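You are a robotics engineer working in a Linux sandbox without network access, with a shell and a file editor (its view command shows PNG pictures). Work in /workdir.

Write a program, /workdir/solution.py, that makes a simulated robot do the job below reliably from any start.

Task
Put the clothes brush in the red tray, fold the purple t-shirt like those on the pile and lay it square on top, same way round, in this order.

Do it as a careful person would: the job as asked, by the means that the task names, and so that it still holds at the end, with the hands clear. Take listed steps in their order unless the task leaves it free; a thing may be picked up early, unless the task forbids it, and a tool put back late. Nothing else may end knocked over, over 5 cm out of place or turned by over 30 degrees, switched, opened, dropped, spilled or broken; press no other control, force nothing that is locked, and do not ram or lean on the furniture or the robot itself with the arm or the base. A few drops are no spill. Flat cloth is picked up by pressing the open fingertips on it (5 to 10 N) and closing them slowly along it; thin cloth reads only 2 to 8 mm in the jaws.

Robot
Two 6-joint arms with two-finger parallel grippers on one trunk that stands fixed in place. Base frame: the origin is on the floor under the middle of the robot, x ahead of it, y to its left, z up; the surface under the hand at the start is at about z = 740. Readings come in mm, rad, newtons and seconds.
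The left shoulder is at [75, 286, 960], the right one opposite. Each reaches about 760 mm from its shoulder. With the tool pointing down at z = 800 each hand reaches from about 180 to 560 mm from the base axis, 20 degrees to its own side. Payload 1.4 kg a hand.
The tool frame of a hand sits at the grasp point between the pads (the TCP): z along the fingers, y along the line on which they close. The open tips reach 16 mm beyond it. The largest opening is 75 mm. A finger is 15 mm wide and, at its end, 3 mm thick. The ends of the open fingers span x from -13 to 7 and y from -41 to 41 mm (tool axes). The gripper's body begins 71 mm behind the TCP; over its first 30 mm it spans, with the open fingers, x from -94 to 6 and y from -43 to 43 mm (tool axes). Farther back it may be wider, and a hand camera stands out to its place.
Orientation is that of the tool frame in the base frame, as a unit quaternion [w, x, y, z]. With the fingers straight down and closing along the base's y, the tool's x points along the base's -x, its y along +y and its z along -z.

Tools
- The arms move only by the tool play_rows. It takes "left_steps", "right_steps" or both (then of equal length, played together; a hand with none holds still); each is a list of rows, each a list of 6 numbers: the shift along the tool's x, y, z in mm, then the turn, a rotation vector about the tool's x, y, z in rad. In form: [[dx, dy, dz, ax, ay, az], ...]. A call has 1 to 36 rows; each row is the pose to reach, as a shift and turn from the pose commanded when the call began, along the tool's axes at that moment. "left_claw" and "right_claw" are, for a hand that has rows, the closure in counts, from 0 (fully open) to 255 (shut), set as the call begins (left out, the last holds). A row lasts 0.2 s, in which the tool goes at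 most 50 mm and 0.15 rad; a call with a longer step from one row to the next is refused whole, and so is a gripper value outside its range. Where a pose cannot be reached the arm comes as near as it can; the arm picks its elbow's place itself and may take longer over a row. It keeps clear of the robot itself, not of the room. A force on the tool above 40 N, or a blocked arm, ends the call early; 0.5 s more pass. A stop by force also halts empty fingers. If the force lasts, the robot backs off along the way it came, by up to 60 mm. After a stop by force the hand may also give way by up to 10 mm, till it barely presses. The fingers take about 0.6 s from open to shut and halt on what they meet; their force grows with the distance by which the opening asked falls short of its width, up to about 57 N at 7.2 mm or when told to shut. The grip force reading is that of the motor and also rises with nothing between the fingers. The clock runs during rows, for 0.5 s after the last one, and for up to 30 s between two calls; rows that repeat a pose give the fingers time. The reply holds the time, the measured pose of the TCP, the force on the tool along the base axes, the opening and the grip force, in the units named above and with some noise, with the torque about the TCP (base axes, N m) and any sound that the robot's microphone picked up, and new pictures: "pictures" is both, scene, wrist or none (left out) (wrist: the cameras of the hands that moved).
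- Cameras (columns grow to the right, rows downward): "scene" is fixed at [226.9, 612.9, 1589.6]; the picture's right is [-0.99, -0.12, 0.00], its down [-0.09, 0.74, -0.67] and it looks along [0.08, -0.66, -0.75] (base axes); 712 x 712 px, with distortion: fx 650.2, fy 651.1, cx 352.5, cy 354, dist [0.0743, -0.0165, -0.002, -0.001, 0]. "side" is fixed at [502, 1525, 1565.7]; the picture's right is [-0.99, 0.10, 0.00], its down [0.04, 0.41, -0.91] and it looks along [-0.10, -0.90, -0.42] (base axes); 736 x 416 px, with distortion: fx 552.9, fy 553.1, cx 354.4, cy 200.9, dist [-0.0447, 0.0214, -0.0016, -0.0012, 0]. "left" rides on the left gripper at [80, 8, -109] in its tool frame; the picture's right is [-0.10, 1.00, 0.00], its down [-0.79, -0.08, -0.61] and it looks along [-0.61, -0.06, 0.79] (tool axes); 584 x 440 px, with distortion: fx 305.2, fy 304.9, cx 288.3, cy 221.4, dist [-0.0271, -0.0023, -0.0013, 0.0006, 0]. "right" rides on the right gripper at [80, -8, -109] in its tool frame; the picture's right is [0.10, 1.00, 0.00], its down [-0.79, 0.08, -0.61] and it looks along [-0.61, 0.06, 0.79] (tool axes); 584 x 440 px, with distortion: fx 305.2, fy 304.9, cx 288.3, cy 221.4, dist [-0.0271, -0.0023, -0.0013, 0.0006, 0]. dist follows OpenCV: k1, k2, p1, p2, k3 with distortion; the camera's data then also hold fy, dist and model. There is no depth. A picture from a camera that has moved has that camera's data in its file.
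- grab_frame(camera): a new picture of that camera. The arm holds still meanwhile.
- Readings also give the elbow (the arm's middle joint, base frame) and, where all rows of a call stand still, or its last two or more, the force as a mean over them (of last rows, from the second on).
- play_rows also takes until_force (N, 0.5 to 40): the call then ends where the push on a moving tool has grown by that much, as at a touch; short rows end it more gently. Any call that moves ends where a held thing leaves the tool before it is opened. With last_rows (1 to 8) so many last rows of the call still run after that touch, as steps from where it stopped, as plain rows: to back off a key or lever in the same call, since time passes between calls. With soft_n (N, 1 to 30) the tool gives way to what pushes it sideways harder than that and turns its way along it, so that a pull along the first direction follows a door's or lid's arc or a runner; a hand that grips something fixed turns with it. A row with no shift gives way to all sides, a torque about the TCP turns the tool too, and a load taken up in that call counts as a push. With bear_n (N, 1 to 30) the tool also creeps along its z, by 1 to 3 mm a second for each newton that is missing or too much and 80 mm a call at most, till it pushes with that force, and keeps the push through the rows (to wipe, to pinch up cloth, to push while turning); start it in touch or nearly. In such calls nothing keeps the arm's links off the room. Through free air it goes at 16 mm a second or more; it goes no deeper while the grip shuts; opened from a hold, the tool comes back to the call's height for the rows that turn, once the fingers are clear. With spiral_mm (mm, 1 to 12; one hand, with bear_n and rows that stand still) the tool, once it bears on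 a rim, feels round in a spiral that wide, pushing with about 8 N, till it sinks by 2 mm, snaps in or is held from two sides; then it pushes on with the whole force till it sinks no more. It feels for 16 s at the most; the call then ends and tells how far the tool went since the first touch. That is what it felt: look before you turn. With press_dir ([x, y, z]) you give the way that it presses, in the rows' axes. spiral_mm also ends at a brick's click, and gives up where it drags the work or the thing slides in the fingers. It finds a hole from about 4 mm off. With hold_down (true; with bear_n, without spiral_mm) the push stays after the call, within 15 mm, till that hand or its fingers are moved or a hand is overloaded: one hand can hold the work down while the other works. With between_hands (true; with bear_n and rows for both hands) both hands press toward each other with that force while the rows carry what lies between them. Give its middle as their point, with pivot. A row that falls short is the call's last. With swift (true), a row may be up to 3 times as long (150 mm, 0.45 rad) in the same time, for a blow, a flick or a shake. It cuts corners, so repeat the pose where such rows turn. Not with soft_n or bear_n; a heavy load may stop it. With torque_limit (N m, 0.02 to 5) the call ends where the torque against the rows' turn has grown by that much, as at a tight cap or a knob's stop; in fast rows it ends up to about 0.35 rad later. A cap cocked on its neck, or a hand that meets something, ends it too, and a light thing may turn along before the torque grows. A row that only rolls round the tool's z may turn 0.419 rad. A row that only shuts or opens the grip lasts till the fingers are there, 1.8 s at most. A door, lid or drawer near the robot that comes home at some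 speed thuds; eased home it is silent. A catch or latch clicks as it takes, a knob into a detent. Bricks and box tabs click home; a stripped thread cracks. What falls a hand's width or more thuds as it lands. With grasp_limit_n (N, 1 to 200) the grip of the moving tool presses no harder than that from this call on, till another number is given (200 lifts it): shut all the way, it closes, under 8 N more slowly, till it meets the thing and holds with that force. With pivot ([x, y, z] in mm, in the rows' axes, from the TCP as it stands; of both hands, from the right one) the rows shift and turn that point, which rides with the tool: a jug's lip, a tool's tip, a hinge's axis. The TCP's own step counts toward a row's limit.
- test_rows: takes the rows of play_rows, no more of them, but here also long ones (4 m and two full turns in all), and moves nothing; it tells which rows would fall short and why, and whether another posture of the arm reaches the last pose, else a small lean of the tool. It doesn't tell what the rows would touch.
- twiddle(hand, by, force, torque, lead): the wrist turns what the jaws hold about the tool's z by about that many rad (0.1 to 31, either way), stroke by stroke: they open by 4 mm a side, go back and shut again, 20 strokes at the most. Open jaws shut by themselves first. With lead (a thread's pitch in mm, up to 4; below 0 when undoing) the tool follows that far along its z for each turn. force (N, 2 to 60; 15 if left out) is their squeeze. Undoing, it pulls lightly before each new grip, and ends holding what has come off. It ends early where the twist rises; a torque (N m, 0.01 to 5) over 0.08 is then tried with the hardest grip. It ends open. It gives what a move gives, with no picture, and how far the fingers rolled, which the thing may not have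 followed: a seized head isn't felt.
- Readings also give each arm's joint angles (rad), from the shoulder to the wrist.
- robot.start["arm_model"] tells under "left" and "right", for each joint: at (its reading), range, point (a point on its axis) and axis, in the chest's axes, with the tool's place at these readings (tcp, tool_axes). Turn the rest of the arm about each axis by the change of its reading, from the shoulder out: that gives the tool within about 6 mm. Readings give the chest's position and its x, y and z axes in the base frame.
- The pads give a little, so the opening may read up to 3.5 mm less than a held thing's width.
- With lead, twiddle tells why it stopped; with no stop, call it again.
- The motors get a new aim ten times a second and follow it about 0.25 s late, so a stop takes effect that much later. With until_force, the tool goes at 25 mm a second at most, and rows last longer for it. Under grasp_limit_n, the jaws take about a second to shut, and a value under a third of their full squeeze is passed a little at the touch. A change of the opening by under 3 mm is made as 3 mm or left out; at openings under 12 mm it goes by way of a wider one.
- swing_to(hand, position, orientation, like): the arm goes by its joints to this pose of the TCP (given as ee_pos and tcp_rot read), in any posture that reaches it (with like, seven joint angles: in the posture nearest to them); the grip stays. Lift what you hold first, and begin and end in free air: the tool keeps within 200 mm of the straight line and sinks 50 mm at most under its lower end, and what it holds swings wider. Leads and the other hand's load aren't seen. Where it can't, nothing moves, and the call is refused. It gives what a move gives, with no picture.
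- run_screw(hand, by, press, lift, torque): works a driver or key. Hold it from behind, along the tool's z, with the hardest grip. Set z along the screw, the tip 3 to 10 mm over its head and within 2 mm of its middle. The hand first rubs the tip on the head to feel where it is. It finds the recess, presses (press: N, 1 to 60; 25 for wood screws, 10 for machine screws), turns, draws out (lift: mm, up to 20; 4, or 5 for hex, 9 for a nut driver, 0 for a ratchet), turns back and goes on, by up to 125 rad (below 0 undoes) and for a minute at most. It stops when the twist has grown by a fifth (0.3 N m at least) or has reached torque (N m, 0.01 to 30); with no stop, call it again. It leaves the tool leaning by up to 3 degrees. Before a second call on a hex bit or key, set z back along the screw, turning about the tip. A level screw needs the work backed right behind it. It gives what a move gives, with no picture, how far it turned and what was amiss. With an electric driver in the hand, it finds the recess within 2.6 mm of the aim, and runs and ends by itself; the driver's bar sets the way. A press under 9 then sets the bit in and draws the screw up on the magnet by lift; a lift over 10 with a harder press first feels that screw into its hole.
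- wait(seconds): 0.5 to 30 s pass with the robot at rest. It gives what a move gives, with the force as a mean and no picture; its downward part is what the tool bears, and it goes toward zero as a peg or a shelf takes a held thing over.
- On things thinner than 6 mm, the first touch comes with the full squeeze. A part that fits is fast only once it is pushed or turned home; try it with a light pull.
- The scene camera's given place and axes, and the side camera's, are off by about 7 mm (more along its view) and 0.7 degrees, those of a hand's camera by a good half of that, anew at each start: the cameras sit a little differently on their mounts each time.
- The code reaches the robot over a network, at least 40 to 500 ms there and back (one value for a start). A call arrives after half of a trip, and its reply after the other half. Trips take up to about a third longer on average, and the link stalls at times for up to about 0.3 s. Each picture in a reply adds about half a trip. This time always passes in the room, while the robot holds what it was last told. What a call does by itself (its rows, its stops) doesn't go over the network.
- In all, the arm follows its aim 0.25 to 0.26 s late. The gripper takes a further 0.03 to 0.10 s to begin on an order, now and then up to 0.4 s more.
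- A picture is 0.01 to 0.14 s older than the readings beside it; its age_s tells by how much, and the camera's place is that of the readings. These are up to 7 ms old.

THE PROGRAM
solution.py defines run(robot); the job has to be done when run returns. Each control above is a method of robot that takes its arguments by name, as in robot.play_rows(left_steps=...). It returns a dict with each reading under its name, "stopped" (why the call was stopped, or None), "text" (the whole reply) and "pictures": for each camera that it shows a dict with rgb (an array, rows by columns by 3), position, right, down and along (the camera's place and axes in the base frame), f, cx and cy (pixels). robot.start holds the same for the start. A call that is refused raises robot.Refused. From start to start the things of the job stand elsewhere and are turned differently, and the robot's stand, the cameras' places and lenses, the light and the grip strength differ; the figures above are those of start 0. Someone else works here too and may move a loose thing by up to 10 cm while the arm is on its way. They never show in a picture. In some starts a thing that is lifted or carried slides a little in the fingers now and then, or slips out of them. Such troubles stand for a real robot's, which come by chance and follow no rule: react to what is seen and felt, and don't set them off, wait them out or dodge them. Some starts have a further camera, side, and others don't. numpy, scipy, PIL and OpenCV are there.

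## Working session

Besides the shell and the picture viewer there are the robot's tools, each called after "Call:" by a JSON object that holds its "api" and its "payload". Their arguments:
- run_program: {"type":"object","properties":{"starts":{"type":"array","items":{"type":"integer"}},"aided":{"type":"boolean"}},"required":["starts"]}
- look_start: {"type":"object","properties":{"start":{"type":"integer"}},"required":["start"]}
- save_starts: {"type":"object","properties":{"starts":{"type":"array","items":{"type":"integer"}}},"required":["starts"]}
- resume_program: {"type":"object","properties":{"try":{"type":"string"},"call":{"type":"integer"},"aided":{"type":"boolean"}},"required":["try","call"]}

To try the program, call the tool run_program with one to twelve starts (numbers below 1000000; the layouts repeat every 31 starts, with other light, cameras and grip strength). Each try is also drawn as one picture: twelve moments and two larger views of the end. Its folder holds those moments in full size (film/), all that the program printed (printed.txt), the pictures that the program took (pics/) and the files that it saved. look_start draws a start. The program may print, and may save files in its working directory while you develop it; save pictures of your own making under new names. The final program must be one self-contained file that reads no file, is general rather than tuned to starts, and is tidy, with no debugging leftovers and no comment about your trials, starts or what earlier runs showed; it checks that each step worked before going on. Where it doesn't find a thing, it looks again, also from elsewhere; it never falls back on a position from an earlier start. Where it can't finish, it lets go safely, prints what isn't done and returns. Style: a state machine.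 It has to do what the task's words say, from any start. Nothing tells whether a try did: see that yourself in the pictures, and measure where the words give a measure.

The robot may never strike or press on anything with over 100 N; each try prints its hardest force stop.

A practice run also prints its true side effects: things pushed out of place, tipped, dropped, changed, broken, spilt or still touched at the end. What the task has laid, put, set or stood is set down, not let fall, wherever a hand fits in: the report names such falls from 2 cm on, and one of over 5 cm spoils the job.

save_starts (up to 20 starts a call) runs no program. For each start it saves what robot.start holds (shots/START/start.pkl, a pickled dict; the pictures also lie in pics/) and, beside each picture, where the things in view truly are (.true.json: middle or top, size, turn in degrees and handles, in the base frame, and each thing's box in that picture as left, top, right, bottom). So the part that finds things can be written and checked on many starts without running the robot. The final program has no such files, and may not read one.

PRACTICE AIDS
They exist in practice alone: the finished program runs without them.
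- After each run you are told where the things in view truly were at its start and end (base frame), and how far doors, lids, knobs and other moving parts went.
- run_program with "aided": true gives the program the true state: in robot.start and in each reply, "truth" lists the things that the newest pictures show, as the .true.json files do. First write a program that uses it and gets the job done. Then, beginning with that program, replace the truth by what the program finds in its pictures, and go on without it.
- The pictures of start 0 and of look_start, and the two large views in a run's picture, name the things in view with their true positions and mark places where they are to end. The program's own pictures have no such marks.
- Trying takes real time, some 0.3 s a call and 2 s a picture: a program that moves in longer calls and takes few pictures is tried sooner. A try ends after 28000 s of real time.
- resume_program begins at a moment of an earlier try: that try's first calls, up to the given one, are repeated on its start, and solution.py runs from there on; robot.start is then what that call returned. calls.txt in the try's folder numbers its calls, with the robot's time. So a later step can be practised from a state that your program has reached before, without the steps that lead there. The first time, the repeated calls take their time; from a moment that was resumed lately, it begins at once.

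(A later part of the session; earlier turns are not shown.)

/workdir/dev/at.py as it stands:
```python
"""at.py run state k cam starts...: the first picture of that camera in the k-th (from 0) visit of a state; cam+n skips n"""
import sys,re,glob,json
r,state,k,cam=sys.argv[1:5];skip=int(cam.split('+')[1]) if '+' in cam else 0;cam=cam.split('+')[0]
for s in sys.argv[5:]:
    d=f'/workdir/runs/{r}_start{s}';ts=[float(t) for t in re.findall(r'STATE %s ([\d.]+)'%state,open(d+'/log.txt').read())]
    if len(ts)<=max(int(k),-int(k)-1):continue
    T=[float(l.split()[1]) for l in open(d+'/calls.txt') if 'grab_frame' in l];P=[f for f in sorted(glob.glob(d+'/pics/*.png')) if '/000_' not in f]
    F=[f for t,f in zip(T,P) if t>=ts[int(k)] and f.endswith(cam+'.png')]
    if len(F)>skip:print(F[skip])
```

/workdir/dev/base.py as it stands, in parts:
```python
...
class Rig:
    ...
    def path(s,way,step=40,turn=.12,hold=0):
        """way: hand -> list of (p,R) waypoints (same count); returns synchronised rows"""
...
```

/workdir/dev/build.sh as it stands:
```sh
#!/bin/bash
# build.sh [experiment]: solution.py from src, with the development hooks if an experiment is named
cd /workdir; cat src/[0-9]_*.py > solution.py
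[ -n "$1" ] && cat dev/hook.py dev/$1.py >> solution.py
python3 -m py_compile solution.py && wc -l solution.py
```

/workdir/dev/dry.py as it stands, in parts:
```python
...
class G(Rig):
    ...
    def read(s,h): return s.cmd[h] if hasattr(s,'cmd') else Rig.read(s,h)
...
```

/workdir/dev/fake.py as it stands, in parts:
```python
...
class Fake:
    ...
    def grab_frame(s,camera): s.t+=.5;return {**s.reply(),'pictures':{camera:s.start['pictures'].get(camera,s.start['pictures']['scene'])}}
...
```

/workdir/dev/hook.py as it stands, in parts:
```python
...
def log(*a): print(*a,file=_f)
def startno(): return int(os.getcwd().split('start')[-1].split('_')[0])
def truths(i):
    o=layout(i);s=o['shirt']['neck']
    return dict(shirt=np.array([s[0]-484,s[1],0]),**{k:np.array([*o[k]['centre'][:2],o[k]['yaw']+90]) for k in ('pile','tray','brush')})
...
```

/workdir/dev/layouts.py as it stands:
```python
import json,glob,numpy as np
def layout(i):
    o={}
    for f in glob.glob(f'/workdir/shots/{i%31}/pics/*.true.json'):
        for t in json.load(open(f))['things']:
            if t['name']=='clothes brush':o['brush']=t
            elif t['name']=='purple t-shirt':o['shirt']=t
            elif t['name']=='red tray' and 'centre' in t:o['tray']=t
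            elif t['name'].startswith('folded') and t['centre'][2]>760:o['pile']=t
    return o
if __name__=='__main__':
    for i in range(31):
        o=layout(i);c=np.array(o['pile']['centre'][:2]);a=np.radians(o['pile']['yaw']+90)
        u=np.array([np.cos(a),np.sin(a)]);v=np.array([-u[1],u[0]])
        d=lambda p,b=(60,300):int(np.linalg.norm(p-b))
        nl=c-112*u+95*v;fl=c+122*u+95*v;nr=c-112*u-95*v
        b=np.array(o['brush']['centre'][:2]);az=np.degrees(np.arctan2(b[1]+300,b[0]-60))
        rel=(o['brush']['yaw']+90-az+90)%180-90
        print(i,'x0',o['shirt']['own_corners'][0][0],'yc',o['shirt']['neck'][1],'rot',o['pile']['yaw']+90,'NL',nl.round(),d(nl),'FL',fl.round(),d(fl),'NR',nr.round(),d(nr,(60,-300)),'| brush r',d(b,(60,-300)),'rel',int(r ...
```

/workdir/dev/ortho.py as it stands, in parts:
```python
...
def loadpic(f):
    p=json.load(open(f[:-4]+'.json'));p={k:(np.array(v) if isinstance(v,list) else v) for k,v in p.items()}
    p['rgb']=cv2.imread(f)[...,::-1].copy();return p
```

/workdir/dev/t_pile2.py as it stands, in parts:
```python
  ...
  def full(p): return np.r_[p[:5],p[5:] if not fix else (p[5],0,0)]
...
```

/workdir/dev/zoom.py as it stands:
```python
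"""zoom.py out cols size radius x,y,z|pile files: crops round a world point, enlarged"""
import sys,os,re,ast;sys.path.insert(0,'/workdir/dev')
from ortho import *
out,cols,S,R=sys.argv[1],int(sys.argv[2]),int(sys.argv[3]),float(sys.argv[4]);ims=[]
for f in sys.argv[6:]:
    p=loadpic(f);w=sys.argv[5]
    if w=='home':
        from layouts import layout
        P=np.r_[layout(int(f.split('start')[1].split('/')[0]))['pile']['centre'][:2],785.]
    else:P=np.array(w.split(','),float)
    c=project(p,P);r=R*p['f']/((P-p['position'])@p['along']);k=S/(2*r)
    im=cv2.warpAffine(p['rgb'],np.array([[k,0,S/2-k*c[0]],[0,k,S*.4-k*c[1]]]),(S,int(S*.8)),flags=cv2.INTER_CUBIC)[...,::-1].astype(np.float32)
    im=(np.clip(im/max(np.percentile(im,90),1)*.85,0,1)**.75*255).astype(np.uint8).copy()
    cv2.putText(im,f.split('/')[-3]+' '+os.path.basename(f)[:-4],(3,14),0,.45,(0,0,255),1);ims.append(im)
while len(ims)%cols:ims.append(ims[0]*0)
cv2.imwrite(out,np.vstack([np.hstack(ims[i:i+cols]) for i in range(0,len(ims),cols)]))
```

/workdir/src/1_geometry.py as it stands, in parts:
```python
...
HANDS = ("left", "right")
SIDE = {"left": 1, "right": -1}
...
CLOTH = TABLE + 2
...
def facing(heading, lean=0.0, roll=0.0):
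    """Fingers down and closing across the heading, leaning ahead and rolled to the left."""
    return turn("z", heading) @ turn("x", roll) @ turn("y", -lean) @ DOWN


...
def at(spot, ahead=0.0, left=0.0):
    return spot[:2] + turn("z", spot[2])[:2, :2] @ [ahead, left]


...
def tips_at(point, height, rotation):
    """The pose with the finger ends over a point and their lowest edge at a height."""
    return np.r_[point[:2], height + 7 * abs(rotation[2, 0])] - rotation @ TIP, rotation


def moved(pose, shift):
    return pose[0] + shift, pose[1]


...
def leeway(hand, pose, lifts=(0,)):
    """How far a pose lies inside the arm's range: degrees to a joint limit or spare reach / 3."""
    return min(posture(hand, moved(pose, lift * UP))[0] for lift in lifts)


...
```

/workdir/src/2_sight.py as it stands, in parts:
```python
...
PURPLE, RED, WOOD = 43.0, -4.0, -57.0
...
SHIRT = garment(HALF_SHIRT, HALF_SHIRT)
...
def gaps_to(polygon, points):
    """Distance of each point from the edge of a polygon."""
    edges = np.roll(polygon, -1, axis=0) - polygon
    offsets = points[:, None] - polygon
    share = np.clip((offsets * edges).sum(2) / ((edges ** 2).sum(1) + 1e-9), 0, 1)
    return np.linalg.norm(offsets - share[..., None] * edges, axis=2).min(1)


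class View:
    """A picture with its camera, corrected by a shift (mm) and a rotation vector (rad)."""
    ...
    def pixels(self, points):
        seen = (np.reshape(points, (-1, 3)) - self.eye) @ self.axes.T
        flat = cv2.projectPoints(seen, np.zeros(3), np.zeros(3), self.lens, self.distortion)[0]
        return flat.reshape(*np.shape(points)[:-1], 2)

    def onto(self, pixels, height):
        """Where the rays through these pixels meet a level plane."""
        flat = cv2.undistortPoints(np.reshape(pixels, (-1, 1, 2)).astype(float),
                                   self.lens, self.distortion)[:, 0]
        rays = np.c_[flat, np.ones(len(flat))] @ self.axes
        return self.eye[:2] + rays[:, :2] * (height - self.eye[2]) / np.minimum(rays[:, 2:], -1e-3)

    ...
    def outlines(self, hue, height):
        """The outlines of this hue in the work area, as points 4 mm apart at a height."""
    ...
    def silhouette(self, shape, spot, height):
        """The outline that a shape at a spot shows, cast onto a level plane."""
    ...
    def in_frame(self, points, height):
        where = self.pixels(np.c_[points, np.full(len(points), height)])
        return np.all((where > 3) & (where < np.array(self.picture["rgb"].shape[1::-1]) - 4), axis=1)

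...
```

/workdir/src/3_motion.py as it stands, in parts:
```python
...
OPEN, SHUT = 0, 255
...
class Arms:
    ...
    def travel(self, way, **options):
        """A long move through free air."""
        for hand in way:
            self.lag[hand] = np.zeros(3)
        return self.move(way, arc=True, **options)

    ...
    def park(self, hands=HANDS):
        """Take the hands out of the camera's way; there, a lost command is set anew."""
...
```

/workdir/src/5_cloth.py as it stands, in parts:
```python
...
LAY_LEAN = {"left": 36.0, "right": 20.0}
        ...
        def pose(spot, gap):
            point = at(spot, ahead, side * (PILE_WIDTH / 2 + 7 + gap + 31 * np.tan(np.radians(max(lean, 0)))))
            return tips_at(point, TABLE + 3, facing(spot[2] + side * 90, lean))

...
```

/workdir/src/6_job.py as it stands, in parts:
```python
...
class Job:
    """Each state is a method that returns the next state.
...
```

```bash
cd /workdir; for s in 2034 2036 2032; do echo == $s; grep calib runs/022_start$s/log.txt | tail -1; python3 - <<E
import re
L=open('runs/022_start$s/log.txt').read()
k=2 if $s==2036 else 1
P=L.split('STATE fold_side')
print(re.findall(r"find \[.*",P[k-1])[-1]);print(re.findall(r"truth shirt.*",P[k-1])[-1][:150])
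for l in P[k].split('STATE')[0].split('\n'):
    if l.startswith('['):w=l[:40]
    elif ' tip ' in l and (('left' in l)==($s!=2032)):print(w,l[9:].replace('lag [0. 0. 0.] ',''))
E
done | cut -c1-190; python3 dev/zoom.py view/a.png 3 600 130 220,0,760 $(python3 dev/at.py 022 fold_side 0 scene 2034) $(python3 dev/at.py 022 fold_side 1 scene 2036) $(python3 dev/at.py 022 fold_side 0 scene 2032)
```

```text
== 2034
calib [-1.1 -4.8 -0.5] [-0.4  0.1  0. ] {'left': array([ 0.8, -3.1,  1.3]), 'right': array([-0.6,  5.1,  0.7])}
find ['shirt'] [184.6  57.    0.5] 0.99
truth shirt {'own_corners': [[184.0, 242.0, 742.0], [185.0, -123.0, 742.0], [571.0, -215.0, 742.0], [571.0, 334.0, 742.0]], 'corners': [[185.0, -123.0
[34] move<travel<pinch<fold_side rows=22 tip [212. -23. 760.] off [0.7 1.8 2.3] rot [ 0.2 -0.4 -0.1] F [-0.7, -0.1, 1.3] w 45.7 0.0
[35] move<pinch<fold_side<g rows=4 t=98. tip [212.1 -24.8 746.9] off [ 1.7 -5.9 21.2] rot [-1.1  0.7  0.6] F [1.1, 0.3, 11.0] w 45.7 0.0
[36] grip<pinch<fold_side<g rows=1 t=101 tip [209.7 -23.2 745. ] off [-0.6 -4.3 19.3] rot [-1.6  1.6  0.5] F [0.5, 4.1, 9.8] w 0.0 26.6
[37] grip<pinch<fold_side<g rows=1 t=103 tip [212.7 -31.  745.6] off [  2.3 -12.   19.9] rot [-3.2  1.5  0.6] F [0.6, 0.4, 8.3] w 19.8 0.1
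[38] move<pinch<fold_side<g rows=4 t=104 tip [207.5 -23.6 763.4] off [-3.8  1.2 -2.3] rot [-0.   1.   0.1] F [0.2, -0.7, -1.2] w 20.2 0.1
[39] grip<pinch<fold_side<g rows=1 t=106 tip [208.5 -24.  763.4] off [-2.8  0.8 -2.3] rot [-0.1  0.7  0.1] F [1.3, -0.2, -0.7] w 46.1 0.1
[40] move<pinch<fold_side<g rows=5 t=107 tip [211.1 -27.5 746.7] off [  1.2 -10.9  28. ] rot [-2.2  1.3  1.1] F [1.2, 1.7, 12.0] w 46.1 0.2
[41] grip<pinch<fold_side<g rows=1 t=113 tip [208.5 -24.7 744.8] off [-1.4 -8.1 26.1] rot [-2.   2.   0.6] F [0.4, 3.8, 11.4] w 0.0 8.3
[42] grip<pinch<fold_side<g rows=1 t=115 tip [211.3 -33.3 745.5] off [  1.3 -16.6  26.8] rot [-3.9  1.5  0.7] F [0.7, 1.7, 10.3] w 20.2 0.1
[43] move<pinch<fold_side<g rows=5 t=116 tip [209.8 -25.6 766.9] off [-1.5 -0.8  1.2] rot [-0.1  0.7  0.1] F [2.7, -1.2, -2.2] w 20.2 0.0
[44] grip<pinch<fold_side<g rows=1 t=118 tip [209.7 -25.1 767.3] off [-1.6 -0.3  1.6] rot [0.  0.8 0.2] F [-0.5, -0.2, -0.7] w 46.1 0.1
[45] move<pinch<fold_side<g rows=5 t=119 tip [211.5 -26.5 747.1] off [  2.  -12.1  35.4] rot [-2.1  1.6  1.1] F [2.3, -0.3, 12.8] w 46.1 0.1
[46] grip<pinch<fold_side<g rows=1 t=122 tip [209.1 -24.3 745.3] off [-0.5 -9.9 33.6] rot [-2.3  2.2  0.9] F [0.1, 2.2, 11.5] w 3.2 37.6
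[47] move<fold_side<g<<module> rows=10 t tip [211.9 116.4 938.7] off [ 0.6 -1.6  6.5] rot [ 0.9  0.2 -0.1] F [2.8, -0.9, 0.6] w 3.2 37.7
[48] move<fold_side<g<<module> rows=13 t tip [211.8 -85.1 756.8] off [ 0.5 -3.1 11.1] rot [-0.5  0.  -0.2] F [-1.7, 4.3, 0.7] w 3.2 37.2
[49] grip<fold_side<g<<module> rows=1 t= tip [212.2 -85.1 755.3] off [ 0.8 -3.1  9.6] rot [-0.3 -0.1 -0.2] F [-0.6, 1.5, 0.3] w 46.1 0.1
[50] move<travel<fold_side<g rows=9 t=13 tip [290.1 115.5 882.6] off [ 0.1 -4.5  8.6] rot [-0.2  0.   0.3] F [2.1, -1.6, 0.3] w 46.1 0.1
== 2036
calib [-4.9  2.2  0.5] [ 0.   0.4 -0.4] {'left': array([-0. , -3.2, -0. ]), 'right': array([ 1.2,  2.5, -0.2])}
find ['onceL'] [187.   41.8   0. ] 0.82
truth shirt {'own_corners': [[188.0, 47.0, 742.0], [188.0, -125.0, 749.0], [574.0, -227.0, 742.0], [569.0, -2.0, 741.0]], 'corners': [[188.0, -125.0, 
[42] move<travel<pinch<fold_side rows=21 tip [218.  -59.9 759.7] off [ 5.  -1.7  2. ] rot [-0.2 -0.4 -0.2] F [-0.6, 2.1, 0.2] w 46.1 0.0
[43] move<pinch<fold_side<g rows=4 t=120 tip [217.2 -58.8 747.3] off [ 4.9 -6.5 21.6] rot [-1.4  0.8  0.9] F [4.2, 0.1, 12.1] w 46.1 0.2
[44] grip<pinch<fold_side<g rows=1 t=126 tip [213.6 -56.5 746. ] off [ 1.4 -4.2 20.3] rot [-1.8  1.4  0.6] F [2.0, 1.4, 9.7] w 0.0 14.6
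[45] grip<pinch<fold_side<g rows=1 t=127 tip [216.3 -64.2 746.7] off [  4.  -11.9  21. ] rot [-2.9  0.4  0.6] F [0.6, 0.7, 8.2] w 20.0 0.0
[46] move<pinch<fold_side<g rows=4 t=128 tip [210.8 -56.9 762.7] off [-2.3  1.3 -3. ] rot [-0.2  0.7  0.2] F [-0.7, 0.5, -1.2] w 20.0 0.0
[47] grip<pinch<fold_side<g rows=1 t=130 tip [210.9 -56.7 762.9] off [-2.2  1.5 -2.8] rot [-0.2  0.7  0.2] F [0.6, 0.6, -1.1] w 46.0 0.1
[48] move<pinch<fold_side<g rows=5 t=131 tip [212.9 -60.6 747.6] off [  1.  -10.7  28.9] rot [-2.   1.5  1.1] F [3.5, -0.2, 13.3] w 46.0 0.0
[49] grip<pinch<fold_side<g rows=1 t=134 tip [210.3 -57.5 745.8] off [-1.6 -7.6 27.1] rot [-2.1  1.9  0.7] F [0.7, 1.4, 10.1] w 2.1 33.3
[50] move<fold_side<g<<module> rows=11 t tip [213.6 122.7 930.1] off [ 0.6  0.8 -2.2] rot [ 0.8 -0.   0.2] F [-0.1, 0.2, 0.2] w 2.1 32.6
[51] move<fold_side<g<<module> rows=13 t tip [216.6 -77.6 749.1] off [3.6 0.5 3.4] rot [-0.8 -0.1  0.2] F [-3.5, 3.9, 2.4] w 2.1 32.9
[52] grip<fold_side<g<<module> rows=1 t= tip [216.  -79.6 749.4] off [ 3.  -1.4  3.6] rot [-0.5 -0.1  0.2] F [-0.4, 0.7, 1.2] w 45.9 0.0
[53] move<travel<fold_side<g rows=9 t=14 tip [290.  116.8 873.3] off [ 0.  -3.2 -0.7] rot [-0.3 -0.2  0.5] F [2.7, -2.1, 0.3] w 45.9 0.0
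== 2032
calib [-1.3  2.6  2.1] [-0.1 -0.5 -0.4] {'left': array([-0.2, -0.8,  2.1]), 'right': array([ 0.5,  0.2, -4.3])}
find ['shirt'] [185.3  19.4  -0.2] 1.0
truth shirt {'own_corners': [[185.0, 192.0, 742.0], [186.0, -171.0, 742.0], [571.0, -265.0, 742.0], [571.0, 284.0, 742.0]], 'corners': [[186.0, -171.0
[34] move<travel<pinch<fold_side rows=20  tip [212.8 103.6 760.8] off [1.1 2.3 3.1] rot [ 0.3 -0.5  0. ] F [-1.2, -2.3, 1.1] w 45.5 0.1
[35] move<pinch<fold_side<g rows=4 t=87.  tip [213.3 103.5 748. ] off [ 2.2  8.2 22.3] rot [ 2.   1.2 -0.4] F [3.3, 1.9, 8.4] w 45.3 0.1
[36] grip<pinch<fold_side<g rows=1 t=89.  tip [214.7 108.5 747.1] off [ 3.6 13.3 21.4] rot [ 3.2  0.6 -0.4] F [2.3, 1.5, 6.5] w 1.8 34.1
[37] move<fold_side<g<<module> rows=10 t  tip [215.5 -79.4 925.7] off [ 3.8 -1.4 -6.6] rot [-0.6 -0.5 -0.2] F [0.0, 1.0, -0.6] w 1.8 33.7
[38] move<fold_side<g<<module> rows=13 t  tip [214.3 123.4 750. ] off [2.6 1.4 4.3] rot [ 1.  -0.3 -0.1] F [-0.8, -3.4, 0.8] w 1.8 34.0
[39] grip<fold_side<g<<module> rows=1 t=  tip [211.7 121.9 751. ] off [-0.  -0.1  5.3] rot [ 0.1  0.4 -0.1] F [0.5, -0.7, 2.1] w 45.3 0.1
[40] move<travel<fold_side<g rows=8 t=99  tip [ 289.1 -117.2  872.6] off [-0.9  2.8 -1.4] rot [-0.   0.3 -0.1] F [1.8, 1.7, 0.6] w 45.3 0.0
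```

```bash
cd /workdir; cat > dev/t_hand.py <<'E'
"""true pose of the left hand's camera from the flat shirt, against its reading"""
import re,glob,ast,numpy as np,sys,os,pickle
sys.path.insert(0,'/workdir/dev')
from ortho import loadpic
from layouts import layout
exec(''.join(open(f).read() for f in sorted(glob.glob('/workdir/src/[0-9]_*.py'))))
np.set_printoptions(precision=1,suppress=True,linewidth=200)
def fit(pic,spot):
    v=View(pic,np.zeros(6));o=np.concatenate(v.outlines(PURPLE,CLOTH));o=o[v.in_frame(o,CLOTH)]
    poly=v.silhouette(SHIRT,spot,CLOTH);o=o[gaps_to(poly,o)<60][::2]
    px=v.pixels(np.c_[o,np.full(len(o),CLOTH)]);sc=np.r_[6,6,6,[np.radians(3)]*3];c=np.zeros(6)
    for s in (20,8,3):
        r=least_squares(lambda c:np.r_[c*3,gaps_to(poly,View(pic,c*sc).onto(px,CLOTH))],c,loss='cauchy',f_scale=s);c=r.x
    return c*sc,np.sum(r.fun[6:]<4)
if __name__=='__main__':
  A=[]
  for f in sys.argv[1:]:
    n=int(re.search(r'(?:shots/|start)(\d+)',f)[1]);s=layout(n)['shirt']['neck']
    c,k=fit(loadpic(f),np.array([s[0]-484,s[1],0.]));print(n,n%31,c[:3],np.degrees(c[3:]),k)
    if k>60:A.append(np.r_[c[:3],np.degrees(c[3:])])
  print(np.mean(A,0),np.std(A,0))
E
python3 dev/t_hand.py $(ls shots/{1,32,5,9,27,7,14,19,24,15,20,22,1100,1101,1102,1103,1104,1105}/pics/000_left.png 2>/dev/null); python3 dev/t_hand.py $(python3 dev/at.py 022 brush_to_tray 0 left $(seq 2027 2038)); for s in 2034 2036 2032; do ls shots/$s 2>/dev/null; done
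```

```text
1 1 [ -8.8 -12.3  -1. ] [ 0.8 -1.8  5.9] 123
1105 20 [ 7.7  7.1 -5.5] [-1.4  1.   1.1] 187
14 14 [3.6 9.7 4.6] [ 3.4  0.6 -6.1] 137
15 15 [-9.8 -0.6  5.8] [-0.9 -0.2  1.1] 124
19 19 [-9.3 -5.8 -6.6] [-2.  -3.8  0.6] 107
20 20 [-5.2  3.3 10.2] [-1.1  1.2  0.7] 180
22 22 [-9.2  3.5  8.8] [ 0.4  0.  -0. ] 181
24 24 [5.3 1.4 4.2] [-0.5  3.4  1.1] 150
27 27 [-3.4 -0.8  6.7] [1.2 2.  1.3] 135
5 5 [ 2.1  3.8 -1.8] [ 2.6  0.3 -5.1] 121
7 7 [-9.1 -6.  -4.6] [ 0.5 -4.8 -1.7] 125
9 9 [ 3.1  2.3 -2.4] [-1.1  0.2  1.7] 108
[-2.7  0.5  1.5  0.2 -0.2  0.1] [6.4 5.8 5.6 1.6 2.2 3. ]
2027 12 [  9.2  14.8 -12.7] [-0.8  0.2  6. ] 67
2028 13 [-1.2 -0.7 -3.1] [ 0.6 -4.   7.5] 31
2029 14 [-59.1   1.3  31.7] [ 0.8  3.4 -1.4] 32
2030 15 [-71.8  25.5  -1. ] [  1.1 -11.5  -8.3] 43
2031 16 [ 0.8 12.3  4. ] [1.9 1.1 9.2] 26
2032 17 [ 28.7  -5.3 -21.8] [ 2.8 -4.5  4.2] 39
2033 18 [  6.2 -35.3  -7.5] [ 5.  -1.8  2.4] 40
2034 19 [-11.3 -10.4  -6.3] [-1.7 -3.1 -0. ] 65
2035 20 [-3.9 10.7  4.2] [-1.9  0.1 -0.4] 79
2036 21 [30.8  2.9  0.8] [-1.1 -0.6 16.7] 26
2037 22 [ -7.2 -14.2   6.9] [ 2.9 -0.7  0.2] 53
2038 23 [-65.5   0.6  -3.9] [ 1.6 -4.8  2. ] 37
[-2.   5.  -4.9 -1.5 -0.9  1.8] [ 8.5 11.   7.   0.5  1.5  2.9]
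```

```bash
cd /workdir; cat > dev/exp023.py <<'E'
def run(robot):
    n=startno();T=truths(n);j=Job(robot);arms=j.arms;s=T['shirt'];out=[]
    arms.park()
    for h in HANDS:
        d=SIDE[h]
        P=[(np.r_[at(s,110,0),990],facing(0,0)),
           (np.r_[at(s,130,d*60),1010],facing(-d*25,5)),
           (np.r_[at(s,110,-d*10),990],facing(d*17,-5)),
           tips_at(at(s,40,-d*60),880,facing(d*17,-10)),
           (np.r_[at(s,230,d*120),960],facing(-d*90,5)),
           tips_at(at(s,250,d*70),880,facing(-d*90,LAY_LEAN[h])),
           tips_at(at(s,250,d*70),800,facing(-d*90,LAY_LEAN[h])),
           (np.r_[at(s,120,d*90),930],facing(-d*20,35)),
           (np.r_[at(s,110,0),990],facing(0,0))]
        for k,p in enumerate(P):
            for _ in range(12):
                if leeway(h,p)>4:break
                p=moved(p,np.r_[0,d*12,-4])
            arms.travel({h:[p]},hold=1,claw=SHUT if k%2 else OPEN)
            r=robot.grab_frame(camera=h)
            out.append(dict(h=h,k=k,pic=r['pictures'][h],q=r[h+'_joint angles'],pose=arms.pose(h)))
        arms.park()
    pickle.dump((out,robot.start['arm_model'],{h:robot.start['pictures'][h] for h in HANDS}),open('probe.pkl','wb'))
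E
dev/build.sh exp023; python3 dev/fake.py 0 1 8 10 14 30 2>&1 | cut -c1-170
```

```text
1255 solution.py
Traceback (most recent call last):
  File "/workdir/dev/fake.py", line 76, in <module>
    try:M['run'](r)
        ~~~~~~~~^^^
  File "solution.py", line 1251, in run
    arms.travel({h:[p]},hold=1,claw=SHUT if k%2 else OPEN)
    ~~~~~~~~~~~^^^^^^^^^^^^^^^^^^^^^^^^^^^^^^^^^^^^^^^^^^^
  File "solution.py", line 519, in travel
    return self.move(way, arc=True, **options)
           ~~~~~~~~~^^^^^^^^^^^^^^^^^^^^^^^^^^
  File "solution.py", line 512, in move
    return all(self.play({hand: poses[first:first + ROWS_PER_CALL] for hand, poses in rows.items()},
  File "solution.py", line 512, in <genexpr>
    return all(self.play({hand: poses[first:first + ROWS_PER_CALL] for hand, poses in rows.items()},
               ~~~~~~~~~^^^^^^^^^^^^^^^^^^^^^^^^^^^^^^^^^^^^^^^^^^^^^^^^^^^^^^^^^^^^^^^^^^^^^^^^^^^^
  File "solution.py", line 1162, in _logged
    try: return _play(self,way,claw,**k)
                ~~~~~^^^^^^^^^^^^^^^^^^^
  File "solution.py", line 480, in play
    self.reply = self.robot.play_rows(**self.steps(way), **options)
                 ~~~~~~~~~~~~~~~~~~~~^^^^^^^^^^^^^^^^^^^^^^^^^^^^^^
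  File "/workdir/dev/fake.py", line 39, in play_rows
    if low[0]<2.5:s.notes.append(f'{who[0]} {h} leeway {[float(v) for v in low]}')
                                    ~~~^^^
IndexError: list index out of range
Traceback (most recent call last):
  File "/workdir/dev/fake.py", line 76, in <module>
    try:M['run'](r)
        ~~~~~~~~^^^
  File "solution.py", line 1251, in run
    arms.travel({h:[p]},hold=1,claw=SHUT if k%2 else OPEN)
    ~~~~~~~~~~~^^^^^^^^^^^^^^^^^^^^^^^^^^^^^^^^^^^^^^^^^^^
  File "solution.py", line 519, in travel
    return self.move(way, arc=True, **options)
           ~~~~~~~~~^^^^^^^^^^^^^^^^^^^^^^^^^^
  File "solution.py", line 512, in move
    return all(self.play({hand: poses[first:first + ROWS_PER_CALL] for hand, poses in rows.items()},
  File "solution.py", line 512, in <genexpr>
    return all(self.play({hand: poses[first:first + ROWS_PER_CALL] for hand, poses in rows.items()},
               ~~~~~~~~~^^^^^^^^^^^^^^^^^^^^^^^^^^^^^^^^^^^^^^^^^^^^^^^^^^^^^^^^^^^^^^^^^^^^^^^^^^^^
  File "solution.py", line 1162, in _logged
    try: return _play(self,way,claw,**k)
                ~~~~~^^^^^^^^^^^^^^^^^^^
  File "solution.py", line 480, in play
    self.reply = self.robot.play_rows(**self.steps(way), **options)
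                 ~~~~~~~~~~~~~~~~~~~~^^^^^^^^^^^^^^^^^^^^^^^^^^^^^^
  File "/workdir/dev/fake.py", line 39, in play_rows
    if low[0]<2.5:s.notes.append(f'{who[0]} {h} leeway {[float(v) for v in low]}')
                                    ~~~^^^
IndexError: list index out of range
Traceback (most recent call last):
  File "/workdir/dev/fake.py", line 76, in <module>
    try:M['run'](r)
        ~~~~~~~~^^^
  File "solution.py", line 1251, in run
    arms.travel({h:[p]},hold=1,claw=SHUT if k%2 else OPEN)
    ~~~~~~~~~~~^^^^^^^^^^^^^^^^^^^^^^^^^^^^^^^^^^^^^^^^^^^
  File "solution.py", line 519, in travel
    return self.move(way, arc=True, **options)
           ~~~~~~~~~^^^^^^^^^^^^^^^^^^^^^^^^^^
  File "solution.py", line 512, in move
    return all(self.play({hand: poses[first:first + ROWS_PER_CALL] for hand, poses in rows.items()},
  File "solution.py", line 512, in <genexpr>
    return all(self.play({hand: poses[first:first + ROWS_PER_CALL] for hand, poses in rows.items()},
               ~~~~~~~~~^^^^^^^^^^^^^^^^^^^^^^^^^^^^^^^^^^^^^^^^^^^^^^^^^^^^^^^^^^^^^^^^^^^^^^^^^^^^
  File "solution.py", line 1162, in _logged
    try: return _play(self,way,claw,**k)
                ~~~~~^^^^^^^^^^^^^^^^^^^
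  File "solution.py", line 480, in play
    self.reply = self.robot.play_rows(**self.steps(way), **options)
                 ~~~~~~~~~~~~~~~~~~~~^^^^^^^^^^^^^^^^^^^^^^^^^^^^^^
  File "/workdir/dev/fake.py", line 39, in play_rows
    if low[0]<2.5:s.notes.append(f'{who[0]} {h} leeway {[float(v) for v in low]}')
                                    ~~~^^^
IndexError: list index out of range
Traceback (most recent call last):
  File "/workdir/dev/fake.py", line 76, in <module>
    try:M['run'](r)
        ~~~~~~~~^^^
  File "solution.py", line 1251, in run
    arms.travel({h:[p]},hold=1,claw=SHUT if k%2 else OPEN)
    ~~~~~~~~~~~^^^^^^^^^^^^^^^^^^^^^^^^^^^^^^^^^^^^^^^^^^^
  File "solution.py", line 519, in travel
    return self.move(way, arc=True, **options)
           ~~~~~~~~~^^^^^^^^^^^^^^^^^^^^^^^^^^
  File "solution.py", line 512, in move
    return all(self.play({hand: poses[first:first + ROWS_PER_CALL] for hand, poses in rows.items()},
  File "solution.py", line 512, in <genexpr>
    return all(self.play({hand: poses[first:first + ROWS_PER_CALL] for hand, poses in rows.items()},
               ~~~~~~~~~^^^^^^^^^^^^^^^^^^^^^^^^^^^^^^^^^^^^^^^^^^^^^^^^^^^^^^^^^^^^^^^^^^^^^^^^^^^^
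  File "solution.py", line 1162, in _logged
    try: return _play(self,way,claw,**k)
                ~~~~~^^^^^^^^^^^^^^^^^^^
  File "solution.py", line 480, in play
    self.reply = self.robot.play_rows(**self.steps(way), **options)
                 ~~~~~~~~~~~~~~~~~~~~^^^^^^^^^^^^^^^^^^^^^^^^^^^^^^
  File "/workdir/dev/fake.py", line 39, in play_rows
    if low[0]<2.5:s.notes.append(f'{who[0]} {h} leeway {[float(v) for v in low]}')
                                    ~~~^^^
IndexError: list index out of range
Traceback (most recent call last):
  File "/workdir/dev/fake.py", line 76, in <module>
    try:M['run'](r)
        ~~~~~~~~^^^
  File "solution.py", line 1251, in run
    arms.travel({h:[p]},hold=1,claw=SHUT if k%2 else OPEN)
    ~~~~~~~~~~~^^^^^^^^^^^^^^^^^^^^^^^^^^^^^^^^^^^^^^^^^^^
  File "solution.py", line 519, in travel
    return self.move(way, arc=True, **options)
           ~~~~~~~~~^^^^^^^^^^^^^^^^^^^^^^^^^^
  File "solution.py", line 512, in move
    return all(self.play({hand: poses[first:first + ROWS_PER_CALL] for hand, poses in rows.items()},
  File "solution.py", line 512, in <genexpr>
    return all(self.play({hand: poses[first:first + ROWS_PER_CALL] for hand, poses in rows.items()},
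               ~~~~~~~~~^^^^^^^^^^^^^^^^^^^^^^^^^^^^^^^^^^^^^^^^^^^^^^^^^^^^^^^^^^^^^^^^^^^^^^^^^^^^
  File "solution.py", line 1162, in _logged
    try: return _play(self,way,claw,**k)
                ~~~~~^^^^^^^^^^^^^^^^^^^
  File "solution.py", line 480, in play
    self.reply = self.robot.play_rows(**self.steps(way), **options)
                 ~~~~~~~~~~~~~~~~~~~~^^^^^^^^^^^^^^^^^^^^^^^^^^^^^^
  File "/workdir/dev/fake.py", line 39, in play_rows
    if low[0]<2.5:s.notes.append(f'{who[0]} {h} leeway {[float(v) for v in low]}')
                                    ~~~^^^
IndexError: list index out of range
0 1 8 10 14 30 
```

```bash
cd /workdir; ls; ls src dev runs | head -150; wc -l src/*
```

```text
__pycache__
dev
pics
runs
shots
solution.py
src
start0
view
dev:
__pycache__
at.py
base.py
build.sh
counter
crop.py
dry.py
exp010.py
exp015.py
exp017.py
exp018.py
exp021.py
exp022.py
exp023.py
fake.py
fold.py
fold2.py
hook.py
kin.py
last.sh
layouts.py
logs.sh
mont.py
om.py
ortho.py
pileview.py
pk.sh
score.py
see.py
sides.py
stages.py
sub.py
summ.py
t_bias.py
t_brush.py
t_cal.py
t_cal2.py
t_col.py
t_find.py
t_frame.py
t_hand.py
t_ik.py
t_once.py
t_park.py
t_pile.py
t_pile2.py
t_reach.py
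t_slide.py
t_strip.py
t_tip.py
t_tip2.py
t_tip3.py
tab.py
zoom.py

runs:
003_start0
004_start0
004_start31
005_start0
005_start31
005_start62
006_start0
007_start0
008_start0
009_start0
009_start124
009_start155
009_start186
009_start217
009_start248
009_start279
009_start31
009_start310
009_start341
009_start62
009_start93
010_start0
010_start124
010_start155
010_start186
010_start217
010_start248
010_start279
010_start31
010_start310
010_start341
010_start62
010_start93
011_start124
011_start155
012_start0
012_start124
012_start31
012_start62
012_start93
013_start0
013_start124
013_start155
013_start186
013_start217
013_start248
013_start279
013_start31
013_start310
013_start341
013_start465
013_start62
014_start0
014_start124
014_start155
014_start186
014_start217
014_start248
014_start279
014_start31
014_start310
014_start341
014_start62
014_start93
015_start0
016_start0
016_start124
016_start155
016_start186
016_start217
016_start248
016_start279
016_start31
016_start310
016_start341
016_start62
016_start93
017_start0
017_start13
017_start22
017_start24
017_start25
017_start26
017_start29
017_start31
017_start5
017_start6
017_start7
017_start8
020_start0
020_start1
020_start10
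020_start14
  139 src/1_geometry.py
  246 src/2_sight.py
  165 src/3_motion.py
   56 src/4_brush.py
  125 src/5_cloth.py
  413 src/6_job.py
 1144 total
```

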